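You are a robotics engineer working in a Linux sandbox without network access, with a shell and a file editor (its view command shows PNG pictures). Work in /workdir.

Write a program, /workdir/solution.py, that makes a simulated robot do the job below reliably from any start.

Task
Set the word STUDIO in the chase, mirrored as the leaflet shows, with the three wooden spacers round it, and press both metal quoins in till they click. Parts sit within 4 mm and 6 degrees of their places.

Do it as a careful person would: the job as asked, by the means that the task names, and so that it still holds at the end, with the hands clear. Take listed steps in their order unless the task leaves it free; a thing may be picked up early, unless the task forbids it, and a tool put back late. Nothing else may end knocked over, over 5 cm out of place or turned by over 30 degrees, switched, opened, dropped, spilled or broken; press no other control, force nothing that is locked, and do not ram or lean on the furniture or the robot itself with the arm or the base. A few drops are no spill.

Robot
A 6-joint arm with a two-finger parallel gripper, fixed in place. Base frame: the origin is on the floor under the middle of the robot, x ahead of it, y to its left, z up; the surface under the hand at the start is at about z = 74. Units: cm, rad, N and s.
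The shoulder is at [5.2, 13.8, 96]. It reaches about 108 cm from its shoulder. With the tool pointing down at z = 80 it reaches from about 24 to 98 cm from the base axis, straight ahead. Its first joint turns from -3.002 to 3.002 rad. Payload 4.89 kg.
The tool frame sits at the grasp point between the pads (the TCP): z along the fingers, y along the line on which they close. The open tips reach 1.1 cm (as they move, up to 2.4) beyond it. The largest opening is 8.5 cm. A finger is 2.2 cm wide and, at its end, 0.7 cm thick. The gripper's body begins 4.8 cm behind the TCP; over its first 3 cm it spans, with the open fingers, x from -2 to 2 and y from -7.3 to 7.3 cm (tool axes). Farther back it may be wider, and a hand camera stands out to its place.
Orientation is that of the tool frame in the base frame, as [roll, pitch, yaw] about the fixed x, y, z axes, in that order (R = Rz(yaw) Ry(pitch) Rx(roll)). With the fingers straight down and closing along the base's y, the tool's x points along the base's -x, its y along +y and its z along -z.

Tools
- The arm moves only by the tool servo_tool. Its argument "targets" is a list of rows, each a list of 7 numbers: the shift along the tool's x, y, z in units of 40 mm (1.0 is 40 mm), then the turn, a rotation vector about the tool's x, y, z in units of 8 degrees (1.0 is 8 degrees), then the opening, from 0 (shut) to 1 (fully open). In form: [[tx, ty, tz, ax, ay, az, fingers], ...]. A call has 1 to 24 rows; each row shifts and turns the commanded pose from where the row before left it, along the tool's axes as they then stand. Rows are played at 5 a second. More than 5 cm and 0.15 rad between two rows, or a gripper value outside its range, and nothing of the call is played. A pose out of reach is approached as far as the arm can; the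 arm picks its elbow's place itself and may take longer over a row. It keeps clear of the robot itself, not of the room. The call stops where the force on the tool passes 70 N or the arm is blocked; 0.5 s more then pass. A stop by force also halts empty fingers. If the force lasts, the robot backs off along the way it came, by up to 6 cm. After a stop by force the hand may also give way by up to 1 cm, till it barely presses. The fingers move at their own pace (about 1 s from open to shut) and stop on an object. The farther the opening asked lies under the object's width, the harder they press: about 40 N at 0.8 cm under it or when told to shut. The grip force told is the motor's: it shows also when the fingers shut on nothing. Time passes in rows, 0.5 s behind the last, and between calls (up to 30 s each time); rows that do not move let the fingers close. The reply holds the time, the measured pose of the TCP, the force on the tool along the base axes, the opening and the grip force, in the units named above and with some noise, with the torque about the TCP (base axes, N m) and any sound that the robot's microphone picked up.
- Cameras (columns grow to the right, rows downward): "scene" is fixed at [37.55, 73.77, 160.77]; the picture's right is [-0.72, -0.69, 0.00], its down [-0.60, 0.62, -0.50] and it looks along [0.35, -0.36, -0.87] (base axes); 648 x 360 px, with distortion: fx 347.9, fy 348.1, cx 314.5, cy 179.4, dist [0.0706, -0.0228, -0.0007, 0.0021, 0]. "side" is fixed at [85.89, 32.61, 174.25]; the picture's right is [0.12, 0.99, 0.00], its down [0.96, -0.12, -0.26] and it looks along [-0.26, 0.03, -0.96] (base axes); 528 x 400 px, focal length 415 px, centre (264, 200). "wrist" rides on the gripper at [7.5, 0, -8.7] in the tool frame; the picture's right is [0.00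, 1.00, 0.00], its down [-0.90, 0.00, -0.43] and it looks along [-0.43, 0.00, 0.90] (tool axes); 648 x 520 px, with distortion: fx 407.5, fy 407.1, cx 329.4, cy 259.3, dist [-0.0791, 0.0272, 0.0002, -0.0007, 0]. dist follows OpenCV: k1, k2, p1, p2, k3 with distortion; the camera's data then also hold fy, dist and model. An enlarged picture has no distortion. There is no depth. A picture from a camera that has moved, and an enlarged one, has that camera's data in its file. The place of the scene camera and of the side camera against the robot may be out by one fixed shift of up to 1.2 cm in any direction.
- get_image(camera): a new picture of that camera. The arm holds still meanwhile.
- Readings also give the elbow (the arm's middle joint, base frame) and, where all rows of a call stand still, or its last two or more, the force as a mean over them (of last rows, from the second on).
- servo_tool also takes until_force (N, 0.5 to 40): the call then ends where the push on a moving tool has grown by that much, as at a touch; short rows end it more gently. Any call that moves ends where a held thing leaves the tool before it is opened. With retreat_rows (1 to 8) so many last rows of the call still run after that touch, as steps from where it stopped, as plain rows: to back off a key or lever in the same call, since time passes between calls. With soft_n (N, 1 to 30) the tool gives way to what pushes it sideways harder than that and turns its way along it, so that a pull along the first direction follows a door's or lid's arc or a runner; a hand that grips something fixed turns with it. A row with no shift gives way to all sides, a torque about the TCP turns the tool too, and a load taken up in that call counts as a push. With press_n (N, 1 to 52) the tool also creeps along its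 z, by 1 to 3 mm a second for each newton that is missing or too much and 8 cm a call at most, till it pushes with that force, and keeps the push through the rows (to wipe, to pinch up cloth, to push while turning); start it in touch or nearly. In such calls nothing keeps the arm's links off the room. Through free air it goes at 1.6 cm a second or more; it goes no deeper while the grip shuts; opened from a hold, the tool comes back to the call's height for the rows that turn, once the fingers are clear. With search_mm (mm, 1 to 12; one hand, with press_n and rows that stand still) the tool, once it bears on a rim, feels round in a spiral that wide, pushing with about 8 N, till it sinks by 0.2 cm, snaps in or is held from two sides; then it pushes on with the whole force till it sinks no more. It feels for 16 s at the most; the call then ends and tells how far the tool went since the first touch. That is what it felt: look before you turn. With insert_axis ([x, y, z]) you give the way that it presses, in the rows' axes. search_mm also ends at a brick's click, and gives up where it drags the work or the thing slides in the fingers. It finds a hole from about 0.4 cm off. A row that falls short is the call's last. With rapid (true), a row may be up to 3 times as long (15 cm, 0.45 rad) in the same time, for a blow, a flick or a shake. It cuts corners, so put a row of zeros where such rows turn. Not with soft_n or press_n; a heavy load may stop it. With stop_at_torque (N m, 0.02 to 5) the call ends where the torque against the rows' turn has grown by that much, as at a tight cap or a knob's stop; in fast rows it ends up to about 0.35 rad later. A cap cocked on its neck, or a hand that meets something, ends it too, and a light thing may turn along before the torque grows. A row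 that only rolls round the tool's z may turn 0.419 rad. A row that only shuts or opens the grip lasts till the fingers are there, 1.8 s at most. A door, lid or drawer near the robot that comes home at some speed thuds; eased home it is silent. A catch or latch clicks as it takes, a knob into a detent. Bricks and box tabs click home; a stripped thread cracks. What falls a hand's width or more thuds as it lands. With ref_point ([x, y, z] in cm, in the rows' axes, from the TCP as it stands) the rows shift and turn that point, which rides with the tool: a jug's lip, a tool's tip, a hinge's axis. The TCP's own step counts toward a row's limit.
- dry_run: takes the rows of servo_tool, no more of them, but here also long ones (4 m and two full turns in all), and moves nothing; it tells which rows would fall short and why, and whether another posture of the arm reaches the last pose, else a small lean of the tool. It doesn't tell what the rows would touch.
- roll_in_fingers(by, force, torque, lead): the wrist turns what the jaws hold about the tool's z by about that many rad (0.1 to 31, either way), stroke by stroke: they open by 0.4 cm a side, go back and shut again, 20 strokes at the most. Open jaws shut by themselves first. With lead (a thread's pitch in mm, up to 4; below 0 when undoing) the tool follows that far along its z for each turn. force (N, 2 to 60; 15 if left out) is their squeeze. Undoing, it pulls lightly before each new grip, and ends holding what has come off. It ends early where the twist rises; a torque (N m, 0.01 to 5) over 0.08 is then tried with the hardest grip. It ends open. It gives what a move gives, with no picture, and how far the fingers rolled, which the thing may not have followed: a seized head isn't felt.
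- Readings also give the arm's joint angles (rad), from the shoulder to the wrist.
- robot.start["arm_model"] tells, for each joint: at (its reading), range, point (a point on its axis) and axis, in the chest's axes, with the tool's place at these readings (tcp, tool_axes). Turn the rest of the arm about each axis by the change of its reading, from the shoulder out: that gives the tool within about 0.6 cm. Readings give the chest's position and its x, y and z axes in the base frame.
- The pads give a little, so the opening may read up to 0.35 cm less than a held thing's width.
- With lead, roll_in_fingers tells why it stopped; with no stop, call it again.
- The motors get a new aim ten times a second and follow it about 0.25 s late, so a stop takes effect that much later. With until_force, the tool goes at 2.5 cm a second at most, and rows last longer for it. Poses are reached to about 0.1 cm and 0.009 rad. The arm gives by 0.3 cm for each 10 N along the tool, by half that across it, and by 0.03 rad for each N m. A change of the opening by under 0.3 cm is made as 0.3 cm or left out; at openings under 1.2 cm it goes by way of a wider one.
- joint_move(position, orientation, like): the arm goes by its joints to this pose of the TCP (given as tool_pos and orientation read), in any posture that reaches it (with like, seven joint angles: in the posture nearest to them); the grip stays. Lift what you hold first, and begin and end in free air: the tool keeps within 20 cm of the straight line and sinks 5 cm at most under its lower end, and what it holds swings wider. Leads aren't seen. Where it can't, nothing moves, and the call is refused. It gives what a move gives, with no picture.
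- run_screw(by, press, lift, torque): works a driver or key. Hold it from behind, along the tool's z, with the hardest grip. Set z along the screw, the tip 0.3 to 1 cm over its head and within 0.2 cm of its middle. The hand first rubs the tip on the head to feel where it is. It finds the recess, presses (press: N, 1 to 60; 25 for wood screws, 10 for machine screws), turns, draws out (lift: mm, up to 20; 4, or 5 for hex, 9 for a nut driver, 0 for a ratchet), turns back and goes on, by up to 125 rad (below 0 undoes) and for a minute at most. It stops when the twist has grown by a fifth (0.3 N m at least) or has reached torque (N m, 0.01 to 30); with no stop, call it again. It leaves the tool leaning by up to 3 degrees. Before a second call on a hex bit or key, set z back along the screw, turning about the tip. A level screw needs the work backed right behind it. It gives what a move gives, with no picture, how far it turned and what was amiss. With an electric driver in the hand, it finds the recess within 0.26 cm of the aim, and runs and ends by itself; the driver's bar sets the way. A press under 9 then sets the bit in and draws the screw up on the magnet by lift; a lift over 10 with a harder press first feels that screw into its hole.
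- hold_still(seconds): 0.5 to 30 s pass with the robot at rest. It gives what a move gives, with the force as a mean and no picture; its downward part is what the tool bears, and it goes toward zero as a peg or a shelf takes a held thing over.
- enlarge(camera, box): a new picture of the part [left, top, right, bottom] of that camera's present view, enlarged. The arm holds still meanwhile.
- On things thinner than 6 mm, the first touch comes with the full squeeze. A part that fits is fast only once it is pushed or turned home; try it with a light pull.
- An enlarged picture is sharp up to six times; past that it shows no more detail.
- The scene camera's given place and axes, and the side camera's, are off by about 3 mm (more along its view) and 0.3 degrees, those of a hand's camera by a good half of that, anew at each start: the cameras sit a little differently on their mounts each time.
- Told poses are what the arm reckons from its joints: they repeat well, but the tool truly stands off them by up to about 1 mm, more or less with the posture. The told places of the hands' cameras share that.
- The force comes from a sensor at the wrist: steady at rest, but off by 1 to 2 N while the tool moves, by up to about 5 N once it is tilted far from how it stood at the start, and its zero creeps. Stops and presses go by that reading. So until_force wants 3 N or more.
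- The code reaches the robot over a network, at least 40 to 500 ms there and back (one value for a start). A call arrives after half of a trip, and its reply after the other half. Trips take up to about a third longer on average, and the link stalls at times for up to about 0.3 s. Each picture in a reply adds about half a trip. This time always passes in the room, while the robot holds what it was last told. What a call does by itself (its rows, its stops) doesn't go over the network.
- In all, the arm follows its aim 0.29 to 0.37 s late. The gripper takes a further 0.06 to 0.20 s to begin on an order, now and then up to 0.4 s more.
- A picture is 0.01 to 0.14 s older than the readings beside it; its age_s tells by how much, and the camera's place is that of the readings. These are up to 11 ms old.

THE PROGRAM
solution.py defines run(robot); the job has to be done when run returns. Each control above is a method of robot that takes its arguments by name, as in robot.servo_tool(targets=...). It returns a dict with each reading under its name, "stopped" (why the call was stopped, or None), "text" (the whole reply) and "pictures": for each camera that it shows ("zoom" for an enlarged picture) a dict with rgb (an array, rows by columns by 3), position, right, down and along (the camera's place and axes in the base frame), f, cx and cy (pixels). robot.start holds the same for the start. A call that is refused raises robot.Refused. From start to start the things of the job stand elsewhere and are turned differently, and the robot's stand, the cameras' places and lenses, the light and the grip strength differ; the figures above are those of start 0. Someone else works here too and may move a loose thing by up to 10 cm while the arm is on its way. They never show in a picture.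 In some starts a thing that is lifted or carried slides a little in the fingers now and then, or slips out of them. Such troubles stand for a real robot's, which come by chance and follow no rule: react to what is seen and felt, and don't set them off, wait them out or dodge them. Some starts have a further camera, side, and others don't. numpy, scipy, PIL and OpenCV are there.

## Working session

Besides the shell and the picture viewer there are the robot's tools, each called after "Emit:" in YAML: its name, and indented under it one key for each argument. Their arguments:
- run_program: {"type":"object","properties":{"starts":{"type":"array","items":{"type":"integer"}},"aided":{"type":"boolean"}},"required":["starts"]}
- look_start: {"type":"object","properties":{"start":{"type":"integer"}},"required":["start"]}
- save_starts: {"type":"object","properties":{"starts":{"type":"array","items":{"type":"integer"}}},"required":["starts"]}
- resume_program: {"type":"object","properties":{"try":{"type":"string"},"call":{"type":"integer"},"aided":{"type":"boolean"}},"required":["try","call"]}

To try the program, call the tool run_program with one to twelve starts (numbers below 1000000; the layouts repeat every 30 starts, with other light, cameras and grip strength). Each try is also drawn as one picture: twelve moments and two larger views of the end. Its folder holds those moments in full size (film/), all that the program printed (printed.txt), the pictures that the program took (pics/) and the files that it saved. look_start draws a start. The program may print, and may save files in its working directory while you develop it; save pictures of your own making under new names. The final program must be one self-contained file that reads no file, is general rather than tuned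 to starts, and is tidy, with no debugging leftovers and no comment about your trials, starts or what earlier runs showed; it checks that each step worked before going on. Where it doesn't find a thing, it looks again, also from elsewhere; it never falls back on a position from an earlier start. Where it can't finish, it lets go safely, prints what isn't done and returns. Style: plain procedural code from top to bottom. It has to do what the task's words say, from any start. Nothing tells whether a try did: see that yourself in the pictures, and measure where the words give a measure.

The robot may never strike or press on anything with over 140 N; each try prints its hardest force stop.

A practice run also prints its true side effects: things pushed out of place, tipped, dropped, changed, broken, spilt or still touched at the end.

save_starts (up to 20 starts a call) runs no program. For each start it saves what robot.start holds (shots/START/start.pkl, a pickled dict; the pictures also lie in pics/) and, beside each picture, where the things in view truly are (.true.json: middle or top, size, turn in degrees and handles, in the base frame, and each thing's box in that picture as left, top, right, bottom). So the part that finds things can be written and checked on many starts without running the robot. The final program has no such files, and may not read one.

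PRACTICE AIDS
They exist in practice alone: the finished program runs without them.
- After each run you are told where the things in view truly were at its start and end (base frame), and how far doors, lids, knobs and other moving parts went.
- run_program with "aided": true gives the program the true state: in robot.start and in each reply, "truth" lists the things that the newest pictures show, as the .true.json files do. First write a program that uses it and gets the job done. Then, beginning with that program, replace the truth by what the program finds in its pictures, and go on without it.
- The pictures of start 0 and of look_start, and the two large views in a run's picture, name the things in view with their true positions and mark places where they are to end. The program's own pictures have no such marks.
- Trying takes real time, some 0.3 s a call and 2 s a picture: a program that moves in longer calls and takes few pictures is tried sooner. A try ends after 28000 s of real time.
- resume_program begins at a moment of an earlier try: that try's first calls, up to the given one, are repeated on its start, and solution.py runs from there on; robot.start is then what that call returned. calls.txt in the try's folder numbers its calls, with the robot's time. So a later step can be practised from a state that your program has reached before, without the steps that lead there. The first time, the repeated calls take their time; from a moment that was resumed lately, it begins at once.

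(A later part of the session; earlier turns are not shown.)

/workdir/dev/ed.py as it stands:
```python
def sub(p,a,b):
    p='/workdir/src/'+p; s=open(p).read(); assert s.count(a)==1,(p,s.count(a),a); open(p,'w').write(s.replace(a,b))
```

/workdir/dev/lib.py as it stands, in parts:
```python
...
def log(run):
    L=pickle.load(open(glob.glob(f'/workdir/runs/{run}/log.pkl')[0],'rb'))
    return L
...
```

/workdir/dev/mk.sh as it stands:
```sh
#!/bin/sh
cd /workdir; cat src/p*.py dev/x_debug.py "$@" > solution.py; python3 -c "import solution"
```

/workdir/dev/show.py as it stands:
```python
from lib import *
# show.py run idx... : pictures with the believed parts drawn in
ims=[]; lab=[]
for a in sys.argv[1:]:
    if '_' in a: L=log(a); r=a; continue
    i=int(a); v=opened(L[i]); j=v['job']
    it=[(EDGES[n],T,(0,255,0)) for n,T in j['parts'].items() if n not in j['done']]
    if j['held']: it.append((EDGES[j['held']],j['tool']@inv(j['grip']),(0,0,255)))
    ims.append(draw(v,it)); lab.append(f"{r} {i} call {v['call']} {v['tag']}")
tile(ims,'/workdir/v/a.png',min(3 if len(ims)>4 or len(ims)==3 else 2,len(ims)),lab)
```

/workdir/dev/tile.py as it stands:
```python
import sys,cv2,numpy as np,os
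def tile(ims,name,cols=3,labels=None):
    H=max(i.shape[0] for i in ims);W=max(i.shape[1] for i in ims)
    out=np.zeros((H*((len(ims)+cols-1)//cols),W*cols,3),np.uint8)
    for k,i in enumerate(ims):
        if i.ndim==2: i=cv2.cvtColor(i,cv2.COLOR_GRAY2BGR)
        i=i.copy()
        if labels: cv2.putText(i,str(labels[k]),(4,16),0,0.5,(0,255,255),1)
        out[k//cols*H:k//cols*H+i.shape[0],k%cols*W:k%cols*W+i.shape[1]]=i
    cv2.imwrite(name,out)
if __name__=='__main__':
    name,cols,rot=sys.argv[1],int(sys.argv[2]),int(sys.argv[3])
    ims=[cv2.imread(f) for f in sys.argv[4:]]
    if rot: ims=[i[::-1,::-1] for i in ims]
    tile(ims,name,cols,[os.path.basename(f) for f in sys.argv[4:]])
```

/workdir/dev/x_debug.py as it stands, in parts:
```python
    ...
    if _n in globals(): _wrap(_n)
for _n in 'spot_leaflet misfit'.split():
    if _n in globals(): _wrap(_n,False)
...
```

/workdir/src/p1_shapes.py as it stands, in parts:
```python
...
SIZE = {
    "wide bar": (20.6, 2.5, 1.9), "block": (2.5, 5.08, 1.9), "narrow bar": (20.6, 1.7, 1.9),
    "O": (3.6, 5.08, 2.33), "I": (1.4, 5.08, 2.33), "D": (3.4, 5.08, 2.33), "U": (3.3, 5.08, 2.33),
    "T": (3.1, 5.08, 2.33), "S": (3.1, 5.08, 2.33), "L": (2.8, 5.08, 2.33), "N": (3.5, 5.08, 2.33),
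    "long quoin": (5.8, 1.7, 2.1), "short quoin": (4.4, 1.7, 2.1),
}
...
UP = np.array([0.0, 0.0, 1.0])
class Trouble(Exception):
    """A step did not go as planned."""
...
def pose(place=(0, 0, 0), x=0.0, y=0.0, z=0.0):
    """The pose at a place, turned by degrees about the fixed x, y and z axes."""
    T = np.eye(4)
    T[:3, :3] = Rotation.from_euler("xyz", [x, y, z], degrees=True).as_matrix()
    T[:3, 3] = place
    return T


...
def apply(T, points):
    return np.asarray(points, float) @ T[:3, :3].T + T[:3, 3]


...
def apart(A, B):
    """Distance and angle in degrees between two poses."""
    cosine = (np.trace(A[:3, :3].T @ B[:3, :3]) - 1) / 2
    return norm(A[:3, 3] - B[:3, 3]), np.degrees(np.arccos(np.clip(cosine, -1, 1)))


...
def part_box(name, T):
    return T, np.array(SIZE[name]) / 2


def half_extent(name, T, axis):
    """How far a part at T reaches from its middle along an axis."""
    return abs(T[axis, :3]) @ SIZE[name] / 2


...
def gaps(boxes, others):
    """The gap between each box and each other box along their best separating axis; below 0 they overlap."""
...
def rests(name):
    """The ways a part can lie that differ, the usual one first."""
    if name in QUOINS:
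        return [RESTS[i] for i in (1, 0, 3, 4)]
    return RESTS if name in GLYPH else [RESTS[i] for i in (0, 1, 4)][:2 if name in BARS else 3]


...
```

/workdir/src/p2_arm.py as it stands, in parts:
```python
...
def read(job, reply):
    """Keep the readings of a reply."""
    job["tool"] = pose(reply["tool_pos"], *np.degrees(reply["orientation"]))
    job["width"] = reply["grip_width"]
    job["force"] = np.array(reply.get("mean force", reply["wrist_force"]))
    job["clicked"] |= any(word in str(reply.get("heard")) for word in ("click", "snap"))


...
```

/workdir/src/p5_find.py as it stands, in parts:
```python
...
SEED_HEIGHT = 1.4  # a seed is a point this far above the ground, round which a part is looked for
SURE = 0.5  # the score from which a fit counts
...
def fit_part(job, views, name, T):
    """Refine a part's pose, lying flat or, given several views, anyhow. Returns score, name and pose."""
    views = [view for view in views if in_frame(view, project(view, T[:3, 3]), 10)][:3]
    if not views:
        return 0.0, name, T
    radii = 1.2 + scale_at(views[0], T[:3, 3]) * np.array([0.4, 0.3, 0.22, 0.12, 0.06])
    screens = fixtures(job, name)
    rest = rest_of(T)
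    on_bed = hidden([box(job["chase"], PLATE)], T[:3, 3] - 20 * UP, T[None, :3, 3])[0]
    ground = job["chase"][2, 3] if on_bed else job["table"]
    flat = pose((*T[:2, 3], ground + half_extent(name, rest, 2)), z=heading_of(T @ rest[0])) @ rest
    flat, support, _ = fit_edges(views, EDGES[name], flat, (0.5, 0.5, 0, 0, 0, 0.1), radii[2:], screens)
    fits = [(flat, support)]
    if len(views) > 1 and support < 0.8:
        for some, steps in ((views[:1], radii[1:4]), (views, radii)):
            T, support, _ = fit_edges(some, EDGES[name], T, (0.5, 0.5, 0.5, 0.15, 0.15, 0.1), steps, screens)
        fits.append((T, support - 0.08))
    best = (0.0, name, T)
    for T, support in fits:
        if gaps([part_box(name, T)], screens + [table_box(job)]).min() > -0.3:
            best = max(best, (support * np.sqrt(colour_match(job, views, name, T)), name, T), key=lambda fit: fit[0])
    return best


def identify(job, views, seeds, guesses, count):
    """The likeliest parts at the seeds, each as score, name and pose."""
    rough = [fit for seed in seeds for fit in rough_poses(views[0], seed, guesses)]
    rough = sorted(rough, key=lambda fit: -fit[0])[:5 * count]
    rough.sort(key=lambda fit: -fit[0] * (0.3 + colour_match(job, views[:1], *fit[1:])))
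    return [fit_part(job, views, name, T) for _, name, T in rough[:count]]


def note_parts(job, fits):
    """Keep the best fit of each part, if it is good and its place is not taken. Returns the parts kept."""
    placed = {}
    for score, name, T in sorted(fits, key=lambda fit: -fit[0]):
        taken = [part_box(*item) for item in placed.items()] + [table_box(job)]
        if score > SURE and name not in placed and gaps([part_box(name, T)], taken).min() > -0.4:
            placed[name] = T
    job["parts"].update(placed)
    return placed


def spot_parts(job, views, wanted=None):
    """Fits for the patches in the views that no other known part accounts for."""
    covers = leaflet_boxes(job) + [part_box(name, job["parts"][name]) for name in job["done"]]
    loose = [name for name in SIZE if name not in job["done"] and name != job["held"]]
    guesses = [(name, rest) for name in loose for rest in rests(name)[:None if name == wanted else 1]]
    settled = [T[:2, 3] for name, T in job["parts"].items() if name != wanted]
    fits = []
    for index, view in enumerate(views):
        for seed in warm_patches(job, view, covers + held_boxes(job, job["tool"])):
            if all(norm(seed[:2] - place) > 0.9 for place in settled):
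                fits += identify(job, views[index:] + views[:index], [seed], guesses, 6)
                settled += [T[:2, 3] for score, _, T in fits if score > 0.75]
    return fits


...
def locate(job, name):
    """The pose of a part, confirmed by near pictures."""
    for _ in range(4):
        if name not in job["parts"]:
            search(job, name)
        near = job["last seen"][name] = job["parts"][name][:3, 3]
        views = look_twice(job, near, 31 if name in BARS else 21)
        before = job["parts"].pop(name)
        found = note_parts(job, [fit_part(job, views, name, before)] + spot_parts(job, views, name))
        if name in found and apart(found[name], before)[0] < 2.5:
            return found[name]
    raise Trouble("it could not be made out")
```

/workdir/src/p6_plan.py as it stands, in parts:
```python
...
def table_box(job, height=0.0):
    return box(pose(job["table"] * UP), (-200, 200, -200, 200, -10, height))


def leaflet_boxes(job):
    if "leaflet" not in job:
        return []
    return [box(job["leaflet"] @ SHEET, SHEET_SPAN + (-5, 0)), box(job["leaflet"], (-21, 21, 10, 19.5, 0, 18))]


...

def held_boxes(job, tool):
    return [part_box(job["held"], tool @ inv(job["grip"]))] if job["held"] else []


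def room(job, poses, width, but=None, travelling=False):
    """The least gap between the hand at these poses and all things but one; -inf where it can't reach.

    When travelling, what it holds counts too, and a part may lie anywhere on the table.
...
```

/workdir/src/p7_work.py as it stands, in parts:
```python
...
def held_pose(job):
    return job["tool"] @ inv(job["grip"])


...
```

```bash
cd /workdir; grep -n -B4 "noted.*U:" runs/016_start13/trace.txt | grep -v snap | tail -8 | cut -c1-150; sed -n '/^45 recover/,/^9[0-9] /p' runs/016_start3/trace.txt | grep -v "snap\|seed" | cut -c1-140 | head -30; grep -h reviewed runs/016_*/trace.txt | sed 's/.*reviewed (//' | awk -F, '{a[$2]=a[$2]" "$1} END{for(k in a) print k,a[k]}'
```

```text
44-26 seed [73.   7.6] D 0.56 U 0.51 U 0.50
45-26 seed [75.5 30.3] wide bar 0.60 block 0.28 block 0.28
46-26 seed [74.4 15.1] short quoin 0.46 short quoin 0.39 long quoin 0.17
47:26 noted narrow bar:0.81 block:0.81 T:0.75 O:0.72 N:0.69 U:0.68 L:0.65 S:0.65 wide bar:0.63 D:0.63 long quoin:0.58 I:0.55
--
76-61  seed [66.7 35.2] wide bar 0.79 block 0.52 block 0.51
77-61  seed [73.6 10.2] U 0.54 I 0.40 I 0.39
78:61  noted wide bar:0.79 U:0.54
45 recover
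46 locate wide bar
50  noted U:0.79 wide bar:0.75 S:0.73 T:0.59
50 locate -> [76.08 24.38 76.31 | -0.7 -3.3 -90.1]
50 misfit -> 1.38
50 coax wide bar
50  shove wide bar 0 -1.00
56   . until=4.0 tool [12.64 3.12 3.57 | -179.9 0.4 -0.0] F [-0.7 -0.4  1.2] w 0.0 
57   . until=5.0 tool [11.37 3.15 3.59 | -179.9 0.4 -0.0] F [ 0.9 -0.1  0.1] w 0.0 
59  shove wide bar 1 1 -6.00
65   . until=4.0 tool [-5.98 0.30 3.55 | 179.9 0.2 -90.3] F [-0.2 -0.3  1. ] w 0.0 
66   . until=5.0 tool [-5.96 1.10 3.59 | 179.8 0.2 -90.3] F [-0.8 -1.9 -0.1] w 0.0 TOUCH
68  shove wide bar 1 1 6.00
71   . until=4.0 tool [5.96 0.71 3.58 | 180.0 -0.1 -89.9] F [-0.6 -0.1  0.4] w 0.0 
72   . until=5.0 tool [6.01 1.16 3.54 | 180.0 -0.1 -89.9] F [-0.4 -1.2  0.4] w 0.0 TOUCH
78  . until=4.0 tool [-8.50 3.43 4.25 | -179.9 0.1 0.1] F [-0.7 -0.5  1.2] w 0.0 TOUCH
82  . until=4.0 tool [8.45 3.52 4.23 | -179.9 0.1 0.1] F [ 0.  -0.3  0.7] w 0.0 TOUCH
82 locate wide bar
87  noted U:0.83 wide bar:0.79 S:0.74 T:0.61
87 locate -> [76.38 25.10 75.78 | 0.0 0.0 -90.2]
87 misfit -> 0.08
87 locate block
 U  0.76 0.77 0.68 0.69 0.73 0.74 0.70 0.72 0.75 0.69 0.78 0.81 0.78 0.80
 I  0.78 0.65 0.72 0.60 0.80 0.68 0.70 0.61 0.63 0.71 0.76 0.68 0.62 0.66
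 wide bar  0.75 0.89 0.72 0.84 0.62 0.82 0.77 0.86 0.86 0.77 0.66 0.87 0.91 0.92
 short quoin  0.77 0.72 0.77 0.75 0.70 0.76 0.81
 narrow bar  0.89 0.82 0.78 0.76 0.89 0.85 0.86 0.80 0.79 0.68 0.84 0.81 0.86 0.81
 block  0.87 0.83 0.74 0.81 0.72 0.73 0.76 0.85 0.82 0.91 0.80 0.74 0.80 0.88
 O  0.79 0.78 0.72 0.70 0.81 0.76 0.74 0.74 0.76 0.75 0.78 0.81 0.83 0.79
 D  0.78 0.76 0.71 0.67 0.75 0.79 0.70 0.74 0.77 0.71 0.78 0.76 0.76 0.79
 long quoin  0.83 0.77 0.83 0.77 0.80 0.81 0.84
 S  0.80 0.83 0.73 0.76 0.80 0.87 0.82 0.87 0.83 0.75 0.83 0.90 0.89 0.89
 T  0.76 0.79 0.69 0.65 0.76 0.79 0.75 0.71 0.71 0.72 0.78 0.76 0.81 0.77
```

```bash
cd /workdir/dev; python3 - <<'E'
from ed import sub
sub('p5_find.py','''    """The likeliest parts at the seeds, each as score, name and pose."""
''','''    """The likeliest parts at the seeds, and the loose parts known to lie there, each as score, name and pose."""
''')
sub('p5_find.py','''    return [fit_part(job, views, name, T) for _, name, T in rough[:count]]
''','''    known = [(0, name, T) for name, T in job["parts"].items()
             if name not in job["done"] and norm(seeds - T[:3, 3], axis=1).min() < 4.5]
    return [fit_part(job, views, name, T) for _, name, T in rough[:count] + known]
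''')
sub('p5_find.py','''    """Keep the best fit of each part, if it is good and its place is not taken. Returns the parts kept."""
    placed = {}
    for score, name, T in sorted(fits, key=lambda fit: -fit[0]):
        taken = [part_box(*item) for item in placed.items()] + [table_box(job)]
        if score > SURE and name not in placed and gaps([part_box(name, T)], taken).min() > -0.4:
            placed[name] = T
    job["parts"].update(placed)
    return placed
''','''    """Keep the best fit of each part, if it is good and no better one has its place, and forget what was
    thought to lie there. A known part moves far only on a very good fit. Returns the parts kept."""
    taken, placed = {"table": table_box(job)}, {}
    for score, name, T in sorted(fits, key=lambda fit: -fit[0]):
        if score > SURE and name not in taken and gaps([part_box(name, T)], taken.values()).min() > -0.4:
            taken[name] = part_box(name, T)
            if score > 1.3 * SURE or apart(T, job["parts"].get(name, T))[0] < 2.5:
                placed[name] = T
    for name, T in list(job["parts"].items()):
        if placed and name not in job["done"] and gaps([part_box(name, T)], map(taken.get, placed)).min() < -0.4:
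            del job["parts"][name]
    job["parts"].update(placed)
    return placed
''')
sub('p5_find.py','''def spot_parts(job, views, wanted=None):
    """Fits for the patches in the views that no other known part accounts for."""
    covers = leaflet_boxes(job) + [part_box(name, job["parts"][name]) for name in job["done"]]
    loose = [name for name in SIZE if name not in job["done"] and name != job["held"]]
    guesses = [(name, rest) for name in loose for rest in rests(name)[:None if name == wanted else 1]]
''','''def likely_lies(job, wanted):
    """Each loose part lying in its usual way, and the wanted one in all ways."""
    loose = [name for name in SIZE if name not in job["done"] and name != job["held"]]
    return [(name, rest) for name in loose for rest in rests(name)[:None if name == wanted else 1]]


def spot_parts(job, views, wanted=None):
    """Fits for the patches in the views that no other known part accounts for."""
    covers = leaflet_boxes(job) + [part_box(name, job["parts"][name]) for name in job["done"]]
''')
sub('p5_find.py','''[seed], guesses, 6)''','''[seed], likely_lies(job, wanted), 6)''')
sub('p5_find.py','''        found = note_parts(job, [fit_part(job, views, name, before)] + spot_parts(job, views, name))
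''','''        if not views:
            raise Trouble("the camera can't get to it")
        seed = near + (SEED_HEIGHT - half_extent(name, before, 2)) * UP
        fits = [fit_part(job, views, name, before @ pose(z=turn)) for turn in (0, 180)]
        fits += identify(job, views, [seed], likely_lies(job, name), 5) + spot_parts(job, views, name)
        found = note_parts(job, fits)
''')
sub('p5_find.py','''    """The pose of a part, confirmed by near pictures."""''','''    """The pose of a part, confirmed by near pictures against its other turns and the other parts."""''')
E
cat > t19.py <<'E'
from lib import *
np.set_printoptions(precision=2,suppress=True)
for d in sorted(glob.glob('/workdir/runs/01[346]_*')+glob.glob('/workdir/runs/01[789]_*')+glob.glob('/workdir/runs/02*')):
    try: L=log(d.split('/')[-1])
    except: continue
    for i,v in enumerate(L):
        j=v['job']; t=v['truth'].get(j['held'])
        if not t: continue
        e=apply(inv(held_pose(j)),t['centre'])
        if t['tilt']>1 or norm(e)>0.22: print(d[14:],i,j['held'],v['tag'][-12:],e,t['tilt'])
E
python3 t19.py; python3 show.py 016_start3 14
```

```text
013_start10 36 S rt/seat_type [ 0.05 -0.01 -0.51] 1
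013_start10 42 long quoin art/put_down [ 0.1   0.03 -0.01] 90
013_start2 24 D rt/seat_type [ 0.15  0.   -0.16] 0
013_start2 33 S art/put_down [-0.17 -0.13 -0.1 ] 0
013_start4 15 block rt/seat_type [ 0.05 -0.03 -0.3 ] 1
013_start4 29 U rt/seat_type [ 0.01 -0.08 -0.34] 1
013_start4 35 S rt/seat_type [ 0.05 -0.07 -0.47] 1
013_start7 44 long quoin art/put_down [-0.01 -0.03  0.06] 90
013_start9 45 long quoin art/put_down [ 0.03 -0.03  0.03] 90
014_start1 71 long quoin ver/put_down [ 0.08 -0.01  0.43] 4
014_start4 29 O rt/seat_type [ 0.09 -0.04 -0.6 ] 0
016_start11 14 wide bar seat_bar [-0.02  0.1  -0.01] 2
016_start11 82 short quoin put_down [-0.04 -0.03  0.02] 90
016_start12 48 U seat_type [-0.11 -0.02 -0.25] 1
016_start12 88 short quoin put_down [-0.05 -0.08 -0.  ] 8
016_start15 25 block seat_type [ 0.1  -0.06 -0.24] 3
016_start15 31 O seat_type [ 0.16 -0.04 -0.27] 1
016_start15 43 D seat_type [ 0.13  0.05 -0.31] 1
016_start15 55 T seat_type [-0.02  0.04 -0.23] 1
016_start15 75 long quoin put_down [ 0.04 -0.07 -0.22] 1
016_start17 78 long quoin seat_quoin [ 0.04  0.32 -0.18] 15
016_start3 14 wide bar seat_bar [ 0.08 -0.01 -0.64] 6
```

```bash
cd /workdir; grep -h -A5 "grip change.*tilt \([2-9]\|1[0-9]\)$" runs/016_*/trace.txt | grep -v "snap\|seed\|locate\|let_go" | cut -c1-150; cd dev; python3 show.py 016_start3 14 016_start11 14 016_start17 78
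```

```text
38  grip change wide bar [-0.04 0.01 -0.00 | 0.0 0.0 -0.1] sup (0.83, 0.85, 0.89) TRUE [-0.02  0.1  -0.01] tilt 2
40  . until=4.0 part [0.66 2.96 2.31 | -0.2 -0.0 -0.1] F [ 0.1 -0.7 -0.1] w 2.52 
41  . until=5 part [0.91 3.01 2.12 | 0.1 -4.6 -0.1] F [ 0.1 -0.8 -0.3] w 2.52 
42  . until=4.0 part [-0.12 2.95 2.12 | 0.0 -4.7 -0.1] F [ 0.7 -0.6 -0.7] w 2.52 TOUCH
43  . until=4 part [-0.03 2.90 1.07 | 0.0 -0.2 0.3] F [ 0.2 -0.5  2.2] w 2.52 
--
449  grip change short quoin [-0.03 -0.14 0.07 | -16.8 0.9 -2.3] sup (0.56, 0.58, 0.88) TRUE [-0.05 -0.08 -0.  ] tilt 8
453  . until=4.0 part [27.04 17.98 0.33 | -0.0 0.3 90.1] F [0.9 1.7 0.7] w 4.45 TOUCH
--
83  grip change block [0.17 0.03 -0.26 | -2.0 -3.8 0.1] sup (0.51, 0.58, 0.92) TRUE [ 0.1  -0.06 -0.24] tilt 3
85  . until=4.0 part [-8.49 -1.77 1.36 | 0.1 0.1 -0.1] F [0.1 0.2 0.2] w 5.08 
86  . until=4.0 part [-8.78 -1.77 1.37 | 0.1 0.1 -0.1] F [ 0.8 -0.   0.4] w 5.08 TOUCH
88  . until=4.0 part [-8.79 -1.76 0.84 | 0.1 0.1 -0.1] F [0. 0. 1.] w 5.08 TOUCH
90  shove block 1 1
--
374  grip change long quoin [0.02 0.28 -0.19 | 13.0 -1.2 -0.1] sup (0.54, 0.59, 0.85) TRUE [ 0.04  0.32 -0.18] tilt 15
378  . until=4.0 part [0.01 -5.58 2.43 | 0.2 -0.0 -0.0] F [-0.7 -0.5  0.2] w 5.81 
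379  . until=4.0 part [-0.01 -5.62 1.18 | 0.2 -0.0 -0.0] F [-1.5 -0.4  1. ] w 5.81 TOUCH
--
38  grip change wide bar [0.04 0.05 0.00 | 0.0 0.0 -0.3] sup (0.75, 0.63, 0.78) TRUE [ 0.08 -0.01 -0.64] tilt 6
43  . until=4.0 part [0.78 2.94 2.35 | -0.0 0.3 -0.1] F [ 1.1 -0.3  1.2] w 2.5 
44  . until=5 part [0.97 3.03 2.30 | 0.1 -3.9 -0.1] F [-0.2 -0.1  1.6] w 2.5 
45  . until=4.0 part [0.72 2.93 2.30 | 0.0 -4.1 -0.1] F [ 0.  -0.1  0.5] w 1.36 stopped in row 4: the held thing left the tool; the commanded pose is 
45  !!! TROUBLE it slipped out of the fingers
45 recover
```

View /workdir/v/a.png

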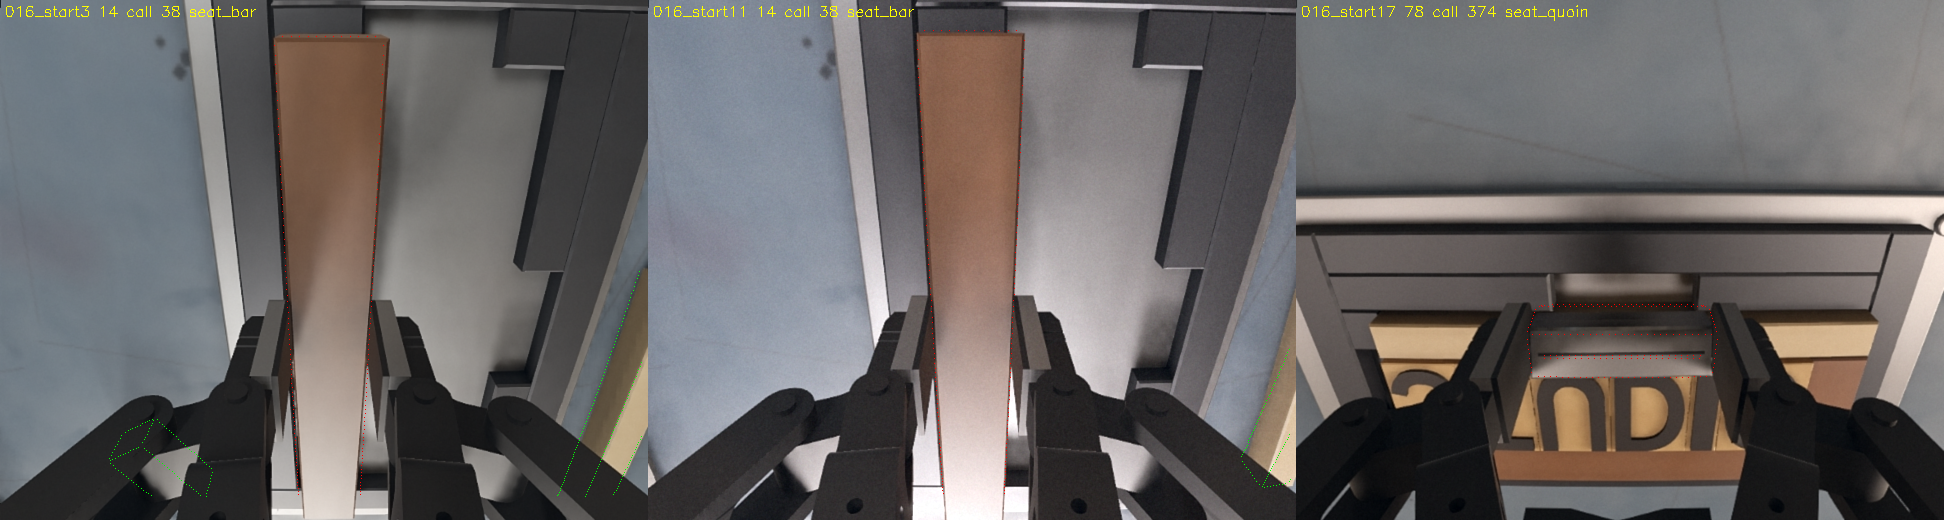

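```bash
cd /workdir/dev; python3 - <<'E'
from ed import sub
sub('p6_plan.py','''def held_boxes(job, tool):
    return [part_box(job["held"], tool @ inv(job["grip"]))] if job["held"] else []
''','''def held_boxes(job, tool):
    """The held part, if any, with room for it to sag in the fingers."""
    if not job["held"]:
        return []
    T, half = part_box(job["held"], tool @ inv(job["grip"]))
    return [(T, half + 0.08 * half.max() * abs(T[2, :3]))]
''')
p='/workdir/dev/x_debug.py'
s=open(p).read()
s=s.replace("'spot_leaflet misfit'","'spot_leaflet misfit advance'")
open(p,'w').write(s)
E
sh mk.sh
```

```text
(no output)
```

Emit:
run_program:
  starts: [13,18,20,21,22,23,24,25,26,27,28,29]
  aided: true

```text
start 13: the program ran to its end; ended at 1005 s after 467 calls; force stops 0; side effects: none; picture: runs/017_start13/film.png
truly, at the start (base frame, cm): wide furniture bar middle [75.5, 30.4, 74.9], turned -71.0 degrees; narrow furniture bar middle [55.3, 53.9, 74.9], turned -154.0 degrees; short furniture block middle [79.3, 51.4, 74.9], turned -16.0 degrees; letter o block middle [50.0, 12.4, 75.2], turned 61.0 degrees; letter i block middle [77.5, -3.4, 75.2], turned 59.0 degrees; letter d block middle [73.1, 7.2, 75.2], turned -143.0 degrees; letter u block middle [49.1, 30.4, 75.2], turned -22.0 degrees; letter t block middle [61.6, 75.5, 75.2], turned -48.0 degrees; letter s block middle [53.9, 75.6, 75.2], turned 57.0 degrees; short spring quoin middle [74.5, 14.9, 74.8], turned -38.0 degrees; long spring quoin middle [65.6, 2.5, 74.8], turned -70.0 degrees; letter l block middle [53.5, 2.5, 75.2], turned -92.0 degrees
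truly, at the end (base frame, cm): wide furniture bar middle [66.4, 35.0, 75.7], turned -90.0 degrees; narrow furniture bar middle [59.2, 35.0, 75.7], turned -90.0 degrees; short furniture block middle [62.6, 44.1, 75.7], turned -90.0 degrees; letter o block middle [62.6, 41.0, 76.0], turned 90.0 degrees; letter i block middle [62.6, 38.5, 76.0], turned 90.0 degrees; letter d block middle [62.6, 36.1, 76.0], turned -90.0 degrees; letter u block middle [62.6, 32.8, 76.0], turned -90.0 degrees; letter t block middle [62.6, 29.6, 76.0], turned -90.0 degrees; letter s block middle [62.6, 26.5, 76.0], turned -90.0 degrees; short spring quoin middle [62.6, 23.9, 75.9], turned -90.0 degrees; long spring quoin middle [57.4, 35.0, 75.9], turned 91.0 degrees; letter n block middle [63.0, 65.0, 75.2], turned -88.0 degrees; leaflet middle [96.5, 35.9, 87.3], turned -99.0 degrees; letter l block middle [53.5, 2.5, 75.2], turned -92.0 degrees
O: it is no longer where it was
STUDIO is set and both quoins are pressed in.
END done 11 clicks 2 calls 467 t 1005.0 cpu 73

start 18: the program ran to its end; ended at 1347 s after 747 calls; force stops 0; side effects: none; picture: runs/017_start18/film.png
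truly, at the start (base frame, cm): wide furniture bar middle [73.3, 53.6, 74.9], turned -3.0 degrees; narrow furniture bar middle [48.2, 21.4, 74.9], turned -103.0 degrees; short furniture block middle [64.2, 73.6, 74.9], turned -32.0 degrees; letter o block middle [80.3, 30.9, 75.2], turned 178.0 degrees; letter i block middle [63.9, 5.0, 75.2], turned -4.0 degrees; letter d block middle [75.7, 16.2, 75.2], turned 39.0 degrees; letter u block middle [76.9, 46.2, 75.2], turned -146.0 degrees; letter t block middle [48.3, 62.8, 75.2], turned -68.0 degrees; letter s block middle [73.2, 64.6, 75.2], turned -162.0 degrees; short spring quoin middle [69.1, 3.2, 74.8], turned -8.0 degrees; long spring quoin middle [74.1, 29.8, 74.8], turned -78.0 degrees; letter l block middle [53.5, 2.5, 75.2], turned -92.0 degrees
truly, at the end (base frame, cm): wide furniture bar middle [66.4, 35.0, 75.7], turned -90.0 degrees; narrow furniture bar middle [59.3, 35.0, 75.7], turned -90.0 degrees; short furniture block middle [62.6, 44.1, 75.7], turned -90.0 degrees; letter o block middle [62.6, 41.0, 76.0], turned -90.0 degrees; letter i block middle [62.6, 38.5, 76.0], turned 90.0 degrees; letter d block middle [62.6, 36.1, 76.0], turned -90.0 degrees; letter u block middle [62.6, 32.8, 76.0], turned -90.0 degrees; letter t block middle [62.6, 29.5, 76.0], turned -90.0 degrees; letter s block middle [62.7, 26.4, 76.0], turned -90.0 degrees; short spring quoin middle [69.1, 3.2, 74.8], turned -8.0 degrees; long spring quoin middle [57.5, 35.0, 76.0], turned -90.0 degrees; letter n block middle [63.0, 65.0, 75.2], turned -88.0 degrees; letter l block middle [53.5, 2.5, 75.2], turned -92.0 degrees; leaflet middle [98.4, 31.8, 87.3], turned -96.0 degrees
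long quoin: it met something on its way down
long quoin: it met something on its way down
long quoin: it met something on its way down
long quoin: it met something on its way down
long quoin: it met something on its way down
long quoin: it met something on its way down
long quoin: it met something on its way down
long quoin: it met something on its way down
Giving up: the long quoin could not be set
Not done: long quoin, short quoin
END done 9 clicks 0 calls 747 t 1346.5 cpu 93

start 20: the program ran to its end; ended at 936 s after 534 calls; force stops 0; side effects: none; picture: runs/017_start20/film.png
truly, at the start (base frame, cm): wide furniture bar middle [73.1, -2.9, 74.9], turned 160.0 degrees; narrow furniture bar middle [47.8, 24.9, 74.9], turned 72.0 degrees; short furniture block middle [46.7, 52.5, 74.9], turned -48.0 degrees; letter o block middle [56.3, -18.6, 75.2], turned -32.0 degrees; letter i block middle [66.6, -18.7, 75.2], turned 120.0 degrees; letter d block middle [76.8, 16.4, 75.2], turned 100.0 degrees; letter u block middle [67.6, 40.2, 75.2], turned -79.0 degrees; letter t block middle [54.8, 43.2, 75.2], turned -40.0 degrees; letter s block middle [60.3, 61.2, 75.2], turned 103.0 degrees; short spring quoin middle [90.5, -10.0, 74.8], turned -120.0 degrees; long spring quoin middle [49.8, 0.1, 74.8], turned 179.0 degrees; letter l block middle [53.5, -12.5, 75.2], turned -92.0 degrees
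truly, at the end (base frame, cm): wide furniture bar middle [66.4, 20.0, 75.7], turned -90.0 degrees; narrow furniture bar middle [59.3, 20.0, 75.7], turned 90.0 degrees; short furniture block middle [62.6, 29.1, 75.7], turned -90.0 degrees; letter o block middle [62.7, 26.0, 76.0], turned -90.0 degrees; letter i block middle [62.6, 23.5, 76.0], turned 90.0 degrees; letter d block middle [62.7, 21.1, 76.0], turned -90.0 degrees; letter u block middle [62.7, 17.8, 76.0], turned -90.0 degrees; letter t block middle [62.7, 14.6, 76.0], turned -90.0 degrees; letter s block middle [62.7, 11.5, 76.0], turned -90.0 degrees; short spring quoin middle [62.6, 8.9, 75.9], turned -90.0 degrees; long spring quoin middle [57.4, 20.0, 75.9], turned 90.0 degrees; letter n block middle [63.0, 50.0, 75.2], turned -88.0 degrees; letter l block middle [53.4, -12.4, 75.2], turned -92.0 degrees; leaflet middle [98.1, 23.9, 87.3], turned -96.0 degrees
O: stopped in row 5: the held thing left the tool; the commanded pose is now the measured one
STUDIO is set and both quoins are pressed in.
END done 11 clicks 2 calls 534 t 936.0 cpu 70

start 21: the program ran to its end; ended at 943 s after 501 calls; force stops 0; side effects: none; picture: runs/017_start21/film.png
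truly, at the start (base frame, cm): wide furniture bar middle [86.3, 27.9, 74.9], turned -88.0 degrees; narrow furniture bar middle [56.4, 23.6, 74.9], turned -88.0 degrees; short furniture block middle [72.1, 47.7, 74.9], turned 11.0 degrees; letter o block middle [56.4, 5.6, 75.2], turned 158.0 degrees; letter i block middle [86.2, -13.3, 75.2], turned 158.0 degrees; letter d block middle [74.1, -6.2, 75.2], turned 106.0 degrees; letter u block middle [70.1, 68.9, 75.2], turned 123.0 degrees; letter t block middle [82.2, 43.5, 75.2], turned 62.0 degrees; letter s block middle [62.6, 46.9, 75.2], turned -80.0 degrees; short spring quoin middle [80.1, 1.0, 74.8], turned 10.0 degrees; long spring quoin middle [65.2, -1.1, 74.8], turned -108.0 degrees
truly, at the end (base frame, cm): wide furniture bar middle [76.4, 25.1, 75.7], turned -90.0 degrees; narrow furniture bar middle [69.2, 25.0, 75.7], turned -90.0 degrees; short furniture block middle [72.6, 34.1, 75.7], turned 90.0 degrees; letter o block middle [72.6, 31.0, 76.0], turned -90.0 degrees; letter i block middle [72.6, 28.5, 76.0], turned -90.0 degrees; letter d block middle [72.6, 26.1, 76.0], turned -90.0 degrees; letter u block middle [72.7, 22.8, 76.0], turned -90.0 degrees; letter t block middle [72.7, 19.6, 76.0], turned -90.0 degrees; letter s block middle [72.7, 16.5, 76.0], turned -90.0 degrees; short spring quoin middle [72.6, 13.9, 75.9], turned 90.0 degrees; long spring quoin middle [67.4, 25.0, 75.9], turned 90.0 degrees; leaflet middle [103.4, 27.9, 87.3], turned -85.0 degrees; letter n block middle [73.0, 55.0, 75.2], turned -88.0 degrees; letter l block middle [63.5, -7.5, 75.2], turned -92.0 degrees
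block: it does not reach the bed
STUDIO is set and both quoins are pressed in.
END done 11 clicks 2 calls 501 t 943.0 cpu 70

start 22: the program ran to its end; ended at 759 s after 429 calls; force stops 0; side effects: none; picture: runs/017_start22/film.png
truly, at the start (base frame, cm): wide furniture bar middle [78.9, 23.4, 74.9], turned 64.0 degrees; narrow furniture bar middle [47.9, 34.0, 74.9], turned -89.0 degrees; short furniture block middle [61.5, 67.2, 74.9], turned -28.0 degrees; letter o block middle [62.1, -3.3, 75.2], turned 112.0 degrees; letter i block middle [71.9, -1.7, 75.2], turned 74.0 degrees; letter d block middle [56.0, -18.9, 75.2], turned -47.0 degrees; letter u block middle [54.2, 55.3, 75.2], turned -139.0 degrees; letter t block middle [68.6, 44.7, 75.2], turned -136.0 degrees; letter s block middle [76.3, 41.4, 75.2], turned -151.0 degrees; short spring quoin middle [69.6, 5.9, 74.8], turned -109.0 degrees; long spring quoin middle [80.4, -4.3, 74.8], turned 154.0 degrees; letter l block middle [53.5, -7.5, 75.2], turned -92.0 degrees
truly, at the end (base frame, cm): wide furniture bar middle [66.5, 25.0, 75.7], turned 90.0 degrees; narrow furniture bar middle [59.2, 25.0, 75.7], turned -90.0 degrees; short furniture block middle [62.7, 34.1, 75.7], turned -90.0 degrees; letter o block middle [62.7, 31.0, 76.0], turned 90.0 degrees; letter i block middle [62.7, 28.5, 76.0], turned 90.0 degrees; letter d block middle [62.7, 26.1, 76.0], turned -90.0 degrees; letter u block middle [62.7, 22.8, 76.0], turned -90.0 degrees; letter t block middle [62.7, 19.6, 76.0], turned -90.0 degrees; letter s block middle [62.7, 16.4, 76.0], turned -90.0 degrees; short spring quoin middle [62.6, 13.8, 75.9], turned -90.0 degrees; long spring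 quoin middle [57.4, 25.0, 75.9], turned 90.0 degrees; letter n block middle [63.0, 55.0, 75.2], turned -88.0 degrees; leaflet middle [98.1, 25.2, 87.3], turned -91.0 degrees; letter l block middle [53.5, -7.5, 75.2], turned -92.0 degrees
STUDIO is set and both quoins are pressed in.
END done 11 clicks 2 calls 429 t 759.4 cpu 53

start 23: the program ran to its end; ended at 874 s after 512 calls; force stops 0; side effects: none; picture: runs/017_start23/film.png
truly, at the start (base frame, cm): wide furniture bar middle [54.0, 21.6, 74.9], turned -175.0 degrees; narrow furniture bar middle [58.2, 55.7, 74.9], turned -180.0 degrees; short furniture block middle [62.2, 80.3, 74.9], turned -134.0 degrees; letter o block middle [62.0, 13.0, 75.2], turned -24.0 degrees; letter i block middle [42.8, 29.1, 75.2], turned 88.0 degrees; letter d block middle [78.1, 8.8, 75.2], turned -81.0 degrees; letter u block middle [68.6, 63.1, 75.2], turned 52.0 degrees; letter t block middle [55.2, 64.1, 75.2], turned -76.0 degrees; letter s block middle [45.1, 65.4, 75.2], turned 68.0 degrees; short spring quoin middle [64.7, 5.6, 74.8], turned -136.0 degrees; long spring quoin middle [49.6, -1.0, 74.8], turned 143.0 degrees
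truly, at the end (base frame, cm): wide furniture bar middle [61.5, 40.0, 75.7], turned -90.0 degrees; narrow furniture bar middle [54.3, 40.0, 75.7], turned 90.0 degrees; short furniture block middle [57.7, 49.1, 75.7], turned -90.0 degrees; letter o block middle [57.7, 46.0, 76.0], turned 90.0 degrees; letter i block middle [57.7, 43.5, 76.0], turned 90.0 degrees; letter d block middle [57.7, 41.1, 76.0], turned -90.0 degrees; letter u block middle [57.7, 37.8, 76.0], turned -90.0 degrees; letter t block middle [57.7, 34.6, 76.0], turned -90.0 degrees; letter s block middle [57.7, 31.5, 76.0], turned -90.0 degrees; short spring quoin middle [57.6, 28.8, 75.9], turned -90.0 degrees; long spring quoin middle [52.4, 40.0, 75.9], turned -90.0 degrees; leaflet middle [81.6, 36.6, 87.3], turned -87.0 degrees; letter n block middle [58.0, 70.0, 75.2], turned -88.0 degrees; letter l block middle [48.5, 7.5, 75.2], turned -92.0 degrees
long quoin: it is no longer where it was
STUDIO is set and both quoins are pressed in.
END done 11 clicks 2 calls 512 t 874.0 cpu 62

start 24: the program ran to its end; ended at 982 s after 534 calls; force stops 0; side effects: none; picture: runs/017_start24/film.png
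truly, at the start (base frame, cm): wide furniture bar middle [84.6, 20.9, 74.9], turned -95.0 degrees; narrow furniture bar middle [57.3, 35.5, 74.9], turned -95.0 degrees; short furniture block middle [57.1, 51.0, 74.9], turned 95.0 degrees; letter o block middle [98.7, -0.3, 75.2], turned -161.0 degrees; letter i block middle [65.9, 13.0, 75.2], turned 28.0 degrees; letter d block middle [58.8, 10.0, 75.2], turned -107.0 degrees; letter u block middle [61.6, 58.7, 75.2], turned -44.0 degrees; letter t block middle [81.9, 53.7, 75.2], turned 74.0 degrees; letter s block middle [73.4, 57.6, 75.2], turned 35.0 degrees; short spring quoin middle [84.0, 3.3, 74.8], turned 135.0 degrees; long spring quoin middle [58.5, 18.6, 74.8], turned -78.0 degrees
truly, at the end (base frame, cm): wide furniture bar middle [76.5, 35.0, 75.7], turned -90.0 degrees; narrow furniture bar middle [69.2, 35.0, 75.7], turned -90.0 degrees; short furniture block middle [72.7, 44.1, 75.7], turned 90.0 degrees; letter o block middle [72.7, 41.0, 76.0], turned -90.0 degrees; letter i block middle [72.7, 38.5, 76.0], turned 90.0 degrees; letter d block middle [72.7, 36.1, 76.0], turned -90.0 degrees; letter u block middle [72.6, 32.8, 76.0], turned -90.0 degrees; letter t block middle [72.7, 29.6, 76.0], turned -90.0 degrees; letter s block middle [72.7, 26.5, 76.0], turned -90.0 degrees; short spring quoin middle [72.6, 23.8, 75.9], turned 90.0 degrees; long spring quoin middle [67.5, 35.0, 75.9], turned -90.0 degrees; leaflet middle [102.7, 41.8, 87.3], turned -98.0 degrees; letter n block middle [73.0, 65.0, 75.2], turned -88.0 degrees; letter l block middle [63.5, 2.5, 75.2], turned -92.0 degrees
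STUDIO is set and both quoins are pressed in.
END done 11 clicks 2 calls 534 t 981.7 cpu 62

start 25: the program ran to its end; ended at 1029 s after 593 calls; force stops 0; side effects: none; picture: runs/017_start25/film.png
truly, at the start (base frame, cm): wide furniture bar middle [66.0, 25.4, 74.9], turned -95.0 degrees; narrow furniture bar middle [53.0, 46.9, 74.9], turned -16.0 degrees; short furniture block middle [72.0, 29.4, 74.9], turned -175.0 degrees; letter o block middle [36.2, -1.1, 75.2], turned 1.0 degrees; letter i block middle [64.1, 3.8, 75.2], turned 40.0 degrees; letter d block middle [45.0, 2.2, 75.2], turned 111.0 degrees; letter u block middle [38.1, 41.2, 75.2], turned 7.0 degrees; letter t block middle [52.0, 64.6, 75.2], turned -102.0 degrees; letter s block middle [36.3, 26.7, 75.2], turned -176.0 degrees; short spring quoin middle [73.3, -4.6, 74.8], turned -27.0 degrees; long spring quoin middle [56.7, 2.8, 74.8], turned 15.0 degrees; letter l block middle [43.5, -7.5, 75.2], turned -92.0 degrees; leaflet middle [87.5, 22.0, 87.3], turned -95.0 degrees
truly, at the end (base frame, cm): wide furniture bar middle [56.4, 25.0, 75.7], turned -90.0 degrees; narrow furniture bar middle [49.3, 25.0, 75.7], turned -90.0 degrees; short furniture block middle [52.6, 34.1, 75.7], turned -90.0 degrees; letter o block middle [52.6, 31.0, 76.0], turned -90.0 degrees; letter i block middle [52.6, 28.5, 76.0], turned 90.0 degrees; letter d block middle [52.7, 26.1, 76.0], turned -90.0 degrees; letter u block middle [52.7, 22.8, 76.0], turned -90.0 degrees; letter t block middle [52.7, 19.6, 76.0], turned -90.0 degrees; letter s block middle [52.7, 16.5, 76.0], turned -90.0 degrees; short spring quoin middle [52.6, 13.9, 75.9], turned -90.0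 degrees; long spring quoin middle [47.4, 25.0, 75.9], turned 90.0 degrees; leaflet middle [87.5, 22.0, 87.3], turned -95.0 degrees; letter n block middle [53.0, 55.0, 75.2], turned -88.0 degrees; letter l block middle [43.5, -7.5, 75.2], turned -92.0 degrees
I: it is no longer where it was
long quoin: stopped in row 23: the held thing left the tool; the commanded pose is now the measured one
short quoin: stopped in row 10: the held thing left the tool; the commanded pose is now the measured one
STUDIO is set and both quoins are pressed in.
END done 11 clicks 2 calls 593 t 1029.2 cpu 100

start 26: the program ran to its end; ended at 775 s after 458 calls; force stops 0; side effects: none; picture: runs/017_start26/film.png
truly, at the start (base frame, cm): wide furniture bar middle [82.7, 22.8, 74.9], turned 113.0 degrees; narrow furniture bar middle [53.4, 31.6, 74.9], turned -98.0 degrees; short furniture block middle [58.3, 52.5, 74.9], turned -34.0 degrees; letter o block middle [66.7, -8.7, 75.2], turned -56.0 degrees; letter i block middle [55.9, 5.6, 75.2], turned 179.0 degrees; letter d block middle [81.3, -0.6, 75.2], turned -163.0 degrees; letter u block middle [55.3, 66.0, 75.2], turned 177.0 degrees; letter t block middle [79.4, 55.4, 75.2], turned -47.0 degrees; letter s block middle [69.0, 50.0, 75.2], turned -121.0 degrees; short spring quoin middle [67.1, 7.5, 74.8], turned 98.0 degrees; long spring quoin middle [55.5, 16.3, 74.8], turned 89.0 degrees; letter l block middle [58.5, -2.5, 75.2], turned -92.0 degrees
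truly, at the end (base frame, cm): wide furniture bar middle [71.4, 30.1, 75.7], turned 90.0 degrees; narrow furniture bar middle [64.2, 30.0, 75.7], turned -90.0 degrees; short furniture block middle [67.6, 39.1, 75.7], turned -90.0 degrees; letter o block middle [67.6, 36.0, 76.0], turned -90.0 degrees; letter i block middle [67.6, 33.5, 76.0], turned -90.0 degrees; letter d block middle [67.6, 31.1, 76.0], turned -90.0 degrees; letter u block middle [67.6, 27.8, 76.0], turned -90.0 degrees; letter t block middle [67.6, 24.6, 76.0], turned -90.0 degrees; letter s block middle [67.7, 21.5, 76.0], turned -90.0 degrees; short spring quoin middle [67.6, 18.9, 75.9], turned 90.0 degrees; long spring quoin middle [62.4, 30.0, 75.9], turned 90.0 degrees; letter n block middle [68.0, 60.0, 75.2], turned -88.0 degrees; letter l block middle [58.5, -2.5, 75.2], turned -92.0 degrees; leaflet middle [101.0, 17.5, 87.3], turned -88.0 degrees
STUDIO is set and both quoins are pressed in.
END done 11 clicks 2 calls 458 t 775.4 cpu 58

start 27: the program ran to its end; ended at 924 s after 544 calls; force stops 0; side effects: none; picture: runs/017_start27/film.png
truly, at the start (base frame, cm): wide furniture bar middle [81.9, 28.3, 74.9], turned -67.0 degrees; narrow furniture bar middle [49.3, 23.3, 74.9], turned 96.0 degrees; short furniture block middle [58.9, 62.5, 74.9], turned 22.0 degrees; letter o block middle [73.9, -3.1, 75.2], turned -32.0 degrees; letter i block middle [54.7, 24.0, 75.2], turned 5.0 degrees; letter d block middle [81.2, 7.5, 75.2], turned -150.0 degrees; letter u block middle [63.5, 52.7, 75.2], turned -96.0 degrees; letter t block middle [74.7, 70.7, 75.2], turned 130.0 degrees; letter s block middle [78.3, 53.2, 75.2], turned 7.0 degrees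; short spring quoin middle [98.8, -2.9, 74.8], turned -20.0 degrees; long spring quoin middle [65.0, 0.7, 74.8], turned 73.0 degrees
truly, at the end (base frame, cm): wide furniture bar middle [71.5, 30.0, 75.7], turned -90.0 degrees; narrow furniture bar middle [64.3, 30.0, 75.7], turned 90.0 degrees; short furniture block middle [67.7, 39.1, 75.7], turned -90.0 degrees; letter o block middle [67.7, 36.0, 76.0], turned 90.0 degrees; letter i block middle [67.7, 33.5, 76.0], turned 90.0 degrees; letter d block middle [67.7, 31.1, 76.0], turned -90.0 degrees; letter u block middle [67.7, 27.8, 76.0], turned -90.0 degrees; letter t block middle [67.7, 24.6, 76.0], turned -90.0 degrees; letter s block middle [67.7, 21.4, 76.0], turned -90.0 degrees; short spring quoin middle [67.6, 18.8, 75.9], turned -90.0 degrees; long spring quoin middle [62.4, 30.0, 75.9], turned 90.0 degrees; letter n block middle [68.0, 60.0, 75.2], turned -88.0 degrees; leaflet middle [103.0, 29.3, 87.3], turned -86.0 degrees; letter l block middle [58.5, -2.5, 75.2], turned -92.0 degrees
block: it is no longer where it was
long quoin: it met something on its way down
long quoin: it met something on its way down
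STUDIO is set and both quoins are pressed in.
END done 11 clicks 2 calls 544 t 923.5 cpu 70

start 28: the program ran to its end; ended at 750 s after 456 calls; force stops 0; side effects: none; picture: runs/017_start28/film.png
truly, at the start (base frame, cm): wide furniture bar middle [72.0, 23.5, 74.9], turned 100.0 degrees; narrow furniture bar middle [43.9, 10.8, 74.9], turned -98.0 degrees; short furniture block middle [54.1, 39.1, 74.9], turned 1.0 degrees; letter o block middle [74.4, 6.9, 75.2], turned 79.0 degrees; letter i block middle [72.8, -1.2, 75.2], turned -59.0 degrees; letter d block middle [57.3, -11.8, 75.2], turned -13.0 degrees; letter u block middle [42.1, 30.9, 75.2], turned -3.0 degrees; letter t block middle [50.7, 60.1, 75.2], turned -28.0 degrees; letter s block middle [65.2, 39.0, 75.2], turned -61.0 degrees; short spring quoin middle [80.4, -15.4, 74.8], turned -66.0 degrees; long spring quoin middle [57.3, -2.3, 74.8], turned -34.0 degrees; letter n block middle [58.0, 50.0, 75.2], turned -88.0 degrees
truly, at the end (base frame, cm): wide furniture bar middle [61.4, 20.0, 75.7], turned 90.0 degrees; narrow furniture bar middle [54.2, 20.0, 75.7], turned -90.0 degrees; short furniture block middle [57.6, 29.1, 75.7], turned -90.0 degrees; letter o block middle [57.6, 26.0, 76.0], turned 90.0 degrees; letter i block middle [57.6, 23.5, 76.0], turned -90.0 degrees; letter d block middle [57.7, 21.1, 76.0], turned -90.0 degrees; letter u block middle [57.7, 17.8, 76.0], turned -90.0 degrees; letter t block middle [57.7, 14.6, 76.0], turned -90.0 degrees; letter s block middle [57.7, 11.5, 76.0], turned -90.0 degrees; short spring quoin middle [57.6, 8.9, 75.9], turned -89.0 degrees; long spring quoin middle [52.4, 20.0, 75.9], turned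 -90.0 degrees; letter n block middle [58.0, 50.0, 75.2], turned -88.0 degrees; leaflet middle [91.9, 20.0, 87.3], turned -90.0 degrees; letter l block middle [48.5, -12.5, 75.2], turned -92.0 degrees
D: it is no longer where it was
STUDIO is set and both quoins are pressed in.
END done 11 clicks 2 calls 456 t 750.0 cpu 60

start 29: the program ran to its end; ended at 1096 s after 564 calls; force stops 0; side effects: none; picture: runs/017_start29/film.png
truly, at the start (base frame, cm): wide furniture bar middle [86.2, 4.4, 74.9], turned -119.0 degrees; narrow furniture bar middle [53.1, 33.2, 74.9], turned 71.0 degrees; short furniture block middle [83.9, 56.1, 74.9], turned -43.0 degrees; letter o block middle [51.8, 13.0, 75.2], turned -133.0 degrees; letter i block middle [73.5, -8.1, 75.2], turned -174.0 degrees; letter d block middle [78.3, 33.0, 75.2], turned 157.0 degrees; letter u block middle [75.8, 59.5, 75.2], turned -92.0 degrees; letter t block middle [77.6, 51.2, 75.2], turned -170.0 degrees; letter s block middle [54.0, 56.9, 75.2], turned -6.0 degrees; short spring quoin middle [84.9, 29.6, 74.8], turned 29.0 degrees; long spring quoin middle [83.9, 20.8, 74.8], turned 138.0 degrees; letter l block middle [58.5, -2.5, 75.2], turned -92.0 degrees
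truly, at the end (base frame, cm): wide furniture bar middle [71.4, 30.0, 75.7], turned -90.0 degrees; narrow furniture bar middle [64.3, 30.0, 75.7], turned 90.0 degrees; short furniture block middle [67.6, 39.1, 75.7], turned -90.0 degrees; letter o block middle [67.6, 36.0, 76.0], turned -90.0 degrees; letter i block middle [67.6, 33.5, 76.0], turned -90.0 degrees; letter d block middle [67.6, 31.1, 76.0], turned -90.0 degrees; letter u block middle [67.6, 27.8, 76.0], turned -90.0 degrees; letter t block middle [67.7, 24.6, 76.0], turned -90.0 degrees; letter s block middle [67.7, 21.5, 76.0], turned -90.0 degrees; short spring quoin middle [67.6, 18.9, 75.9], turned 90.0 degrees; long spring quoin middle [62.4, 30.0, 75.9], turned -90.0 degrees; leaflet middle [98.8, 37.6, 87.3], turned -91.0 degrees; letter n block middle [68.0, 60.0, 75.2], turned -88.0 degrees; letter l block middle [58.5, -2.5, 75.2], turned -92.0 degrees
long quoin: it is no longer where it was
STUDIO is set and both quoins are pressed in.
END done 11 clicks 2 calls 564 t 1095.5 cpu 66
```

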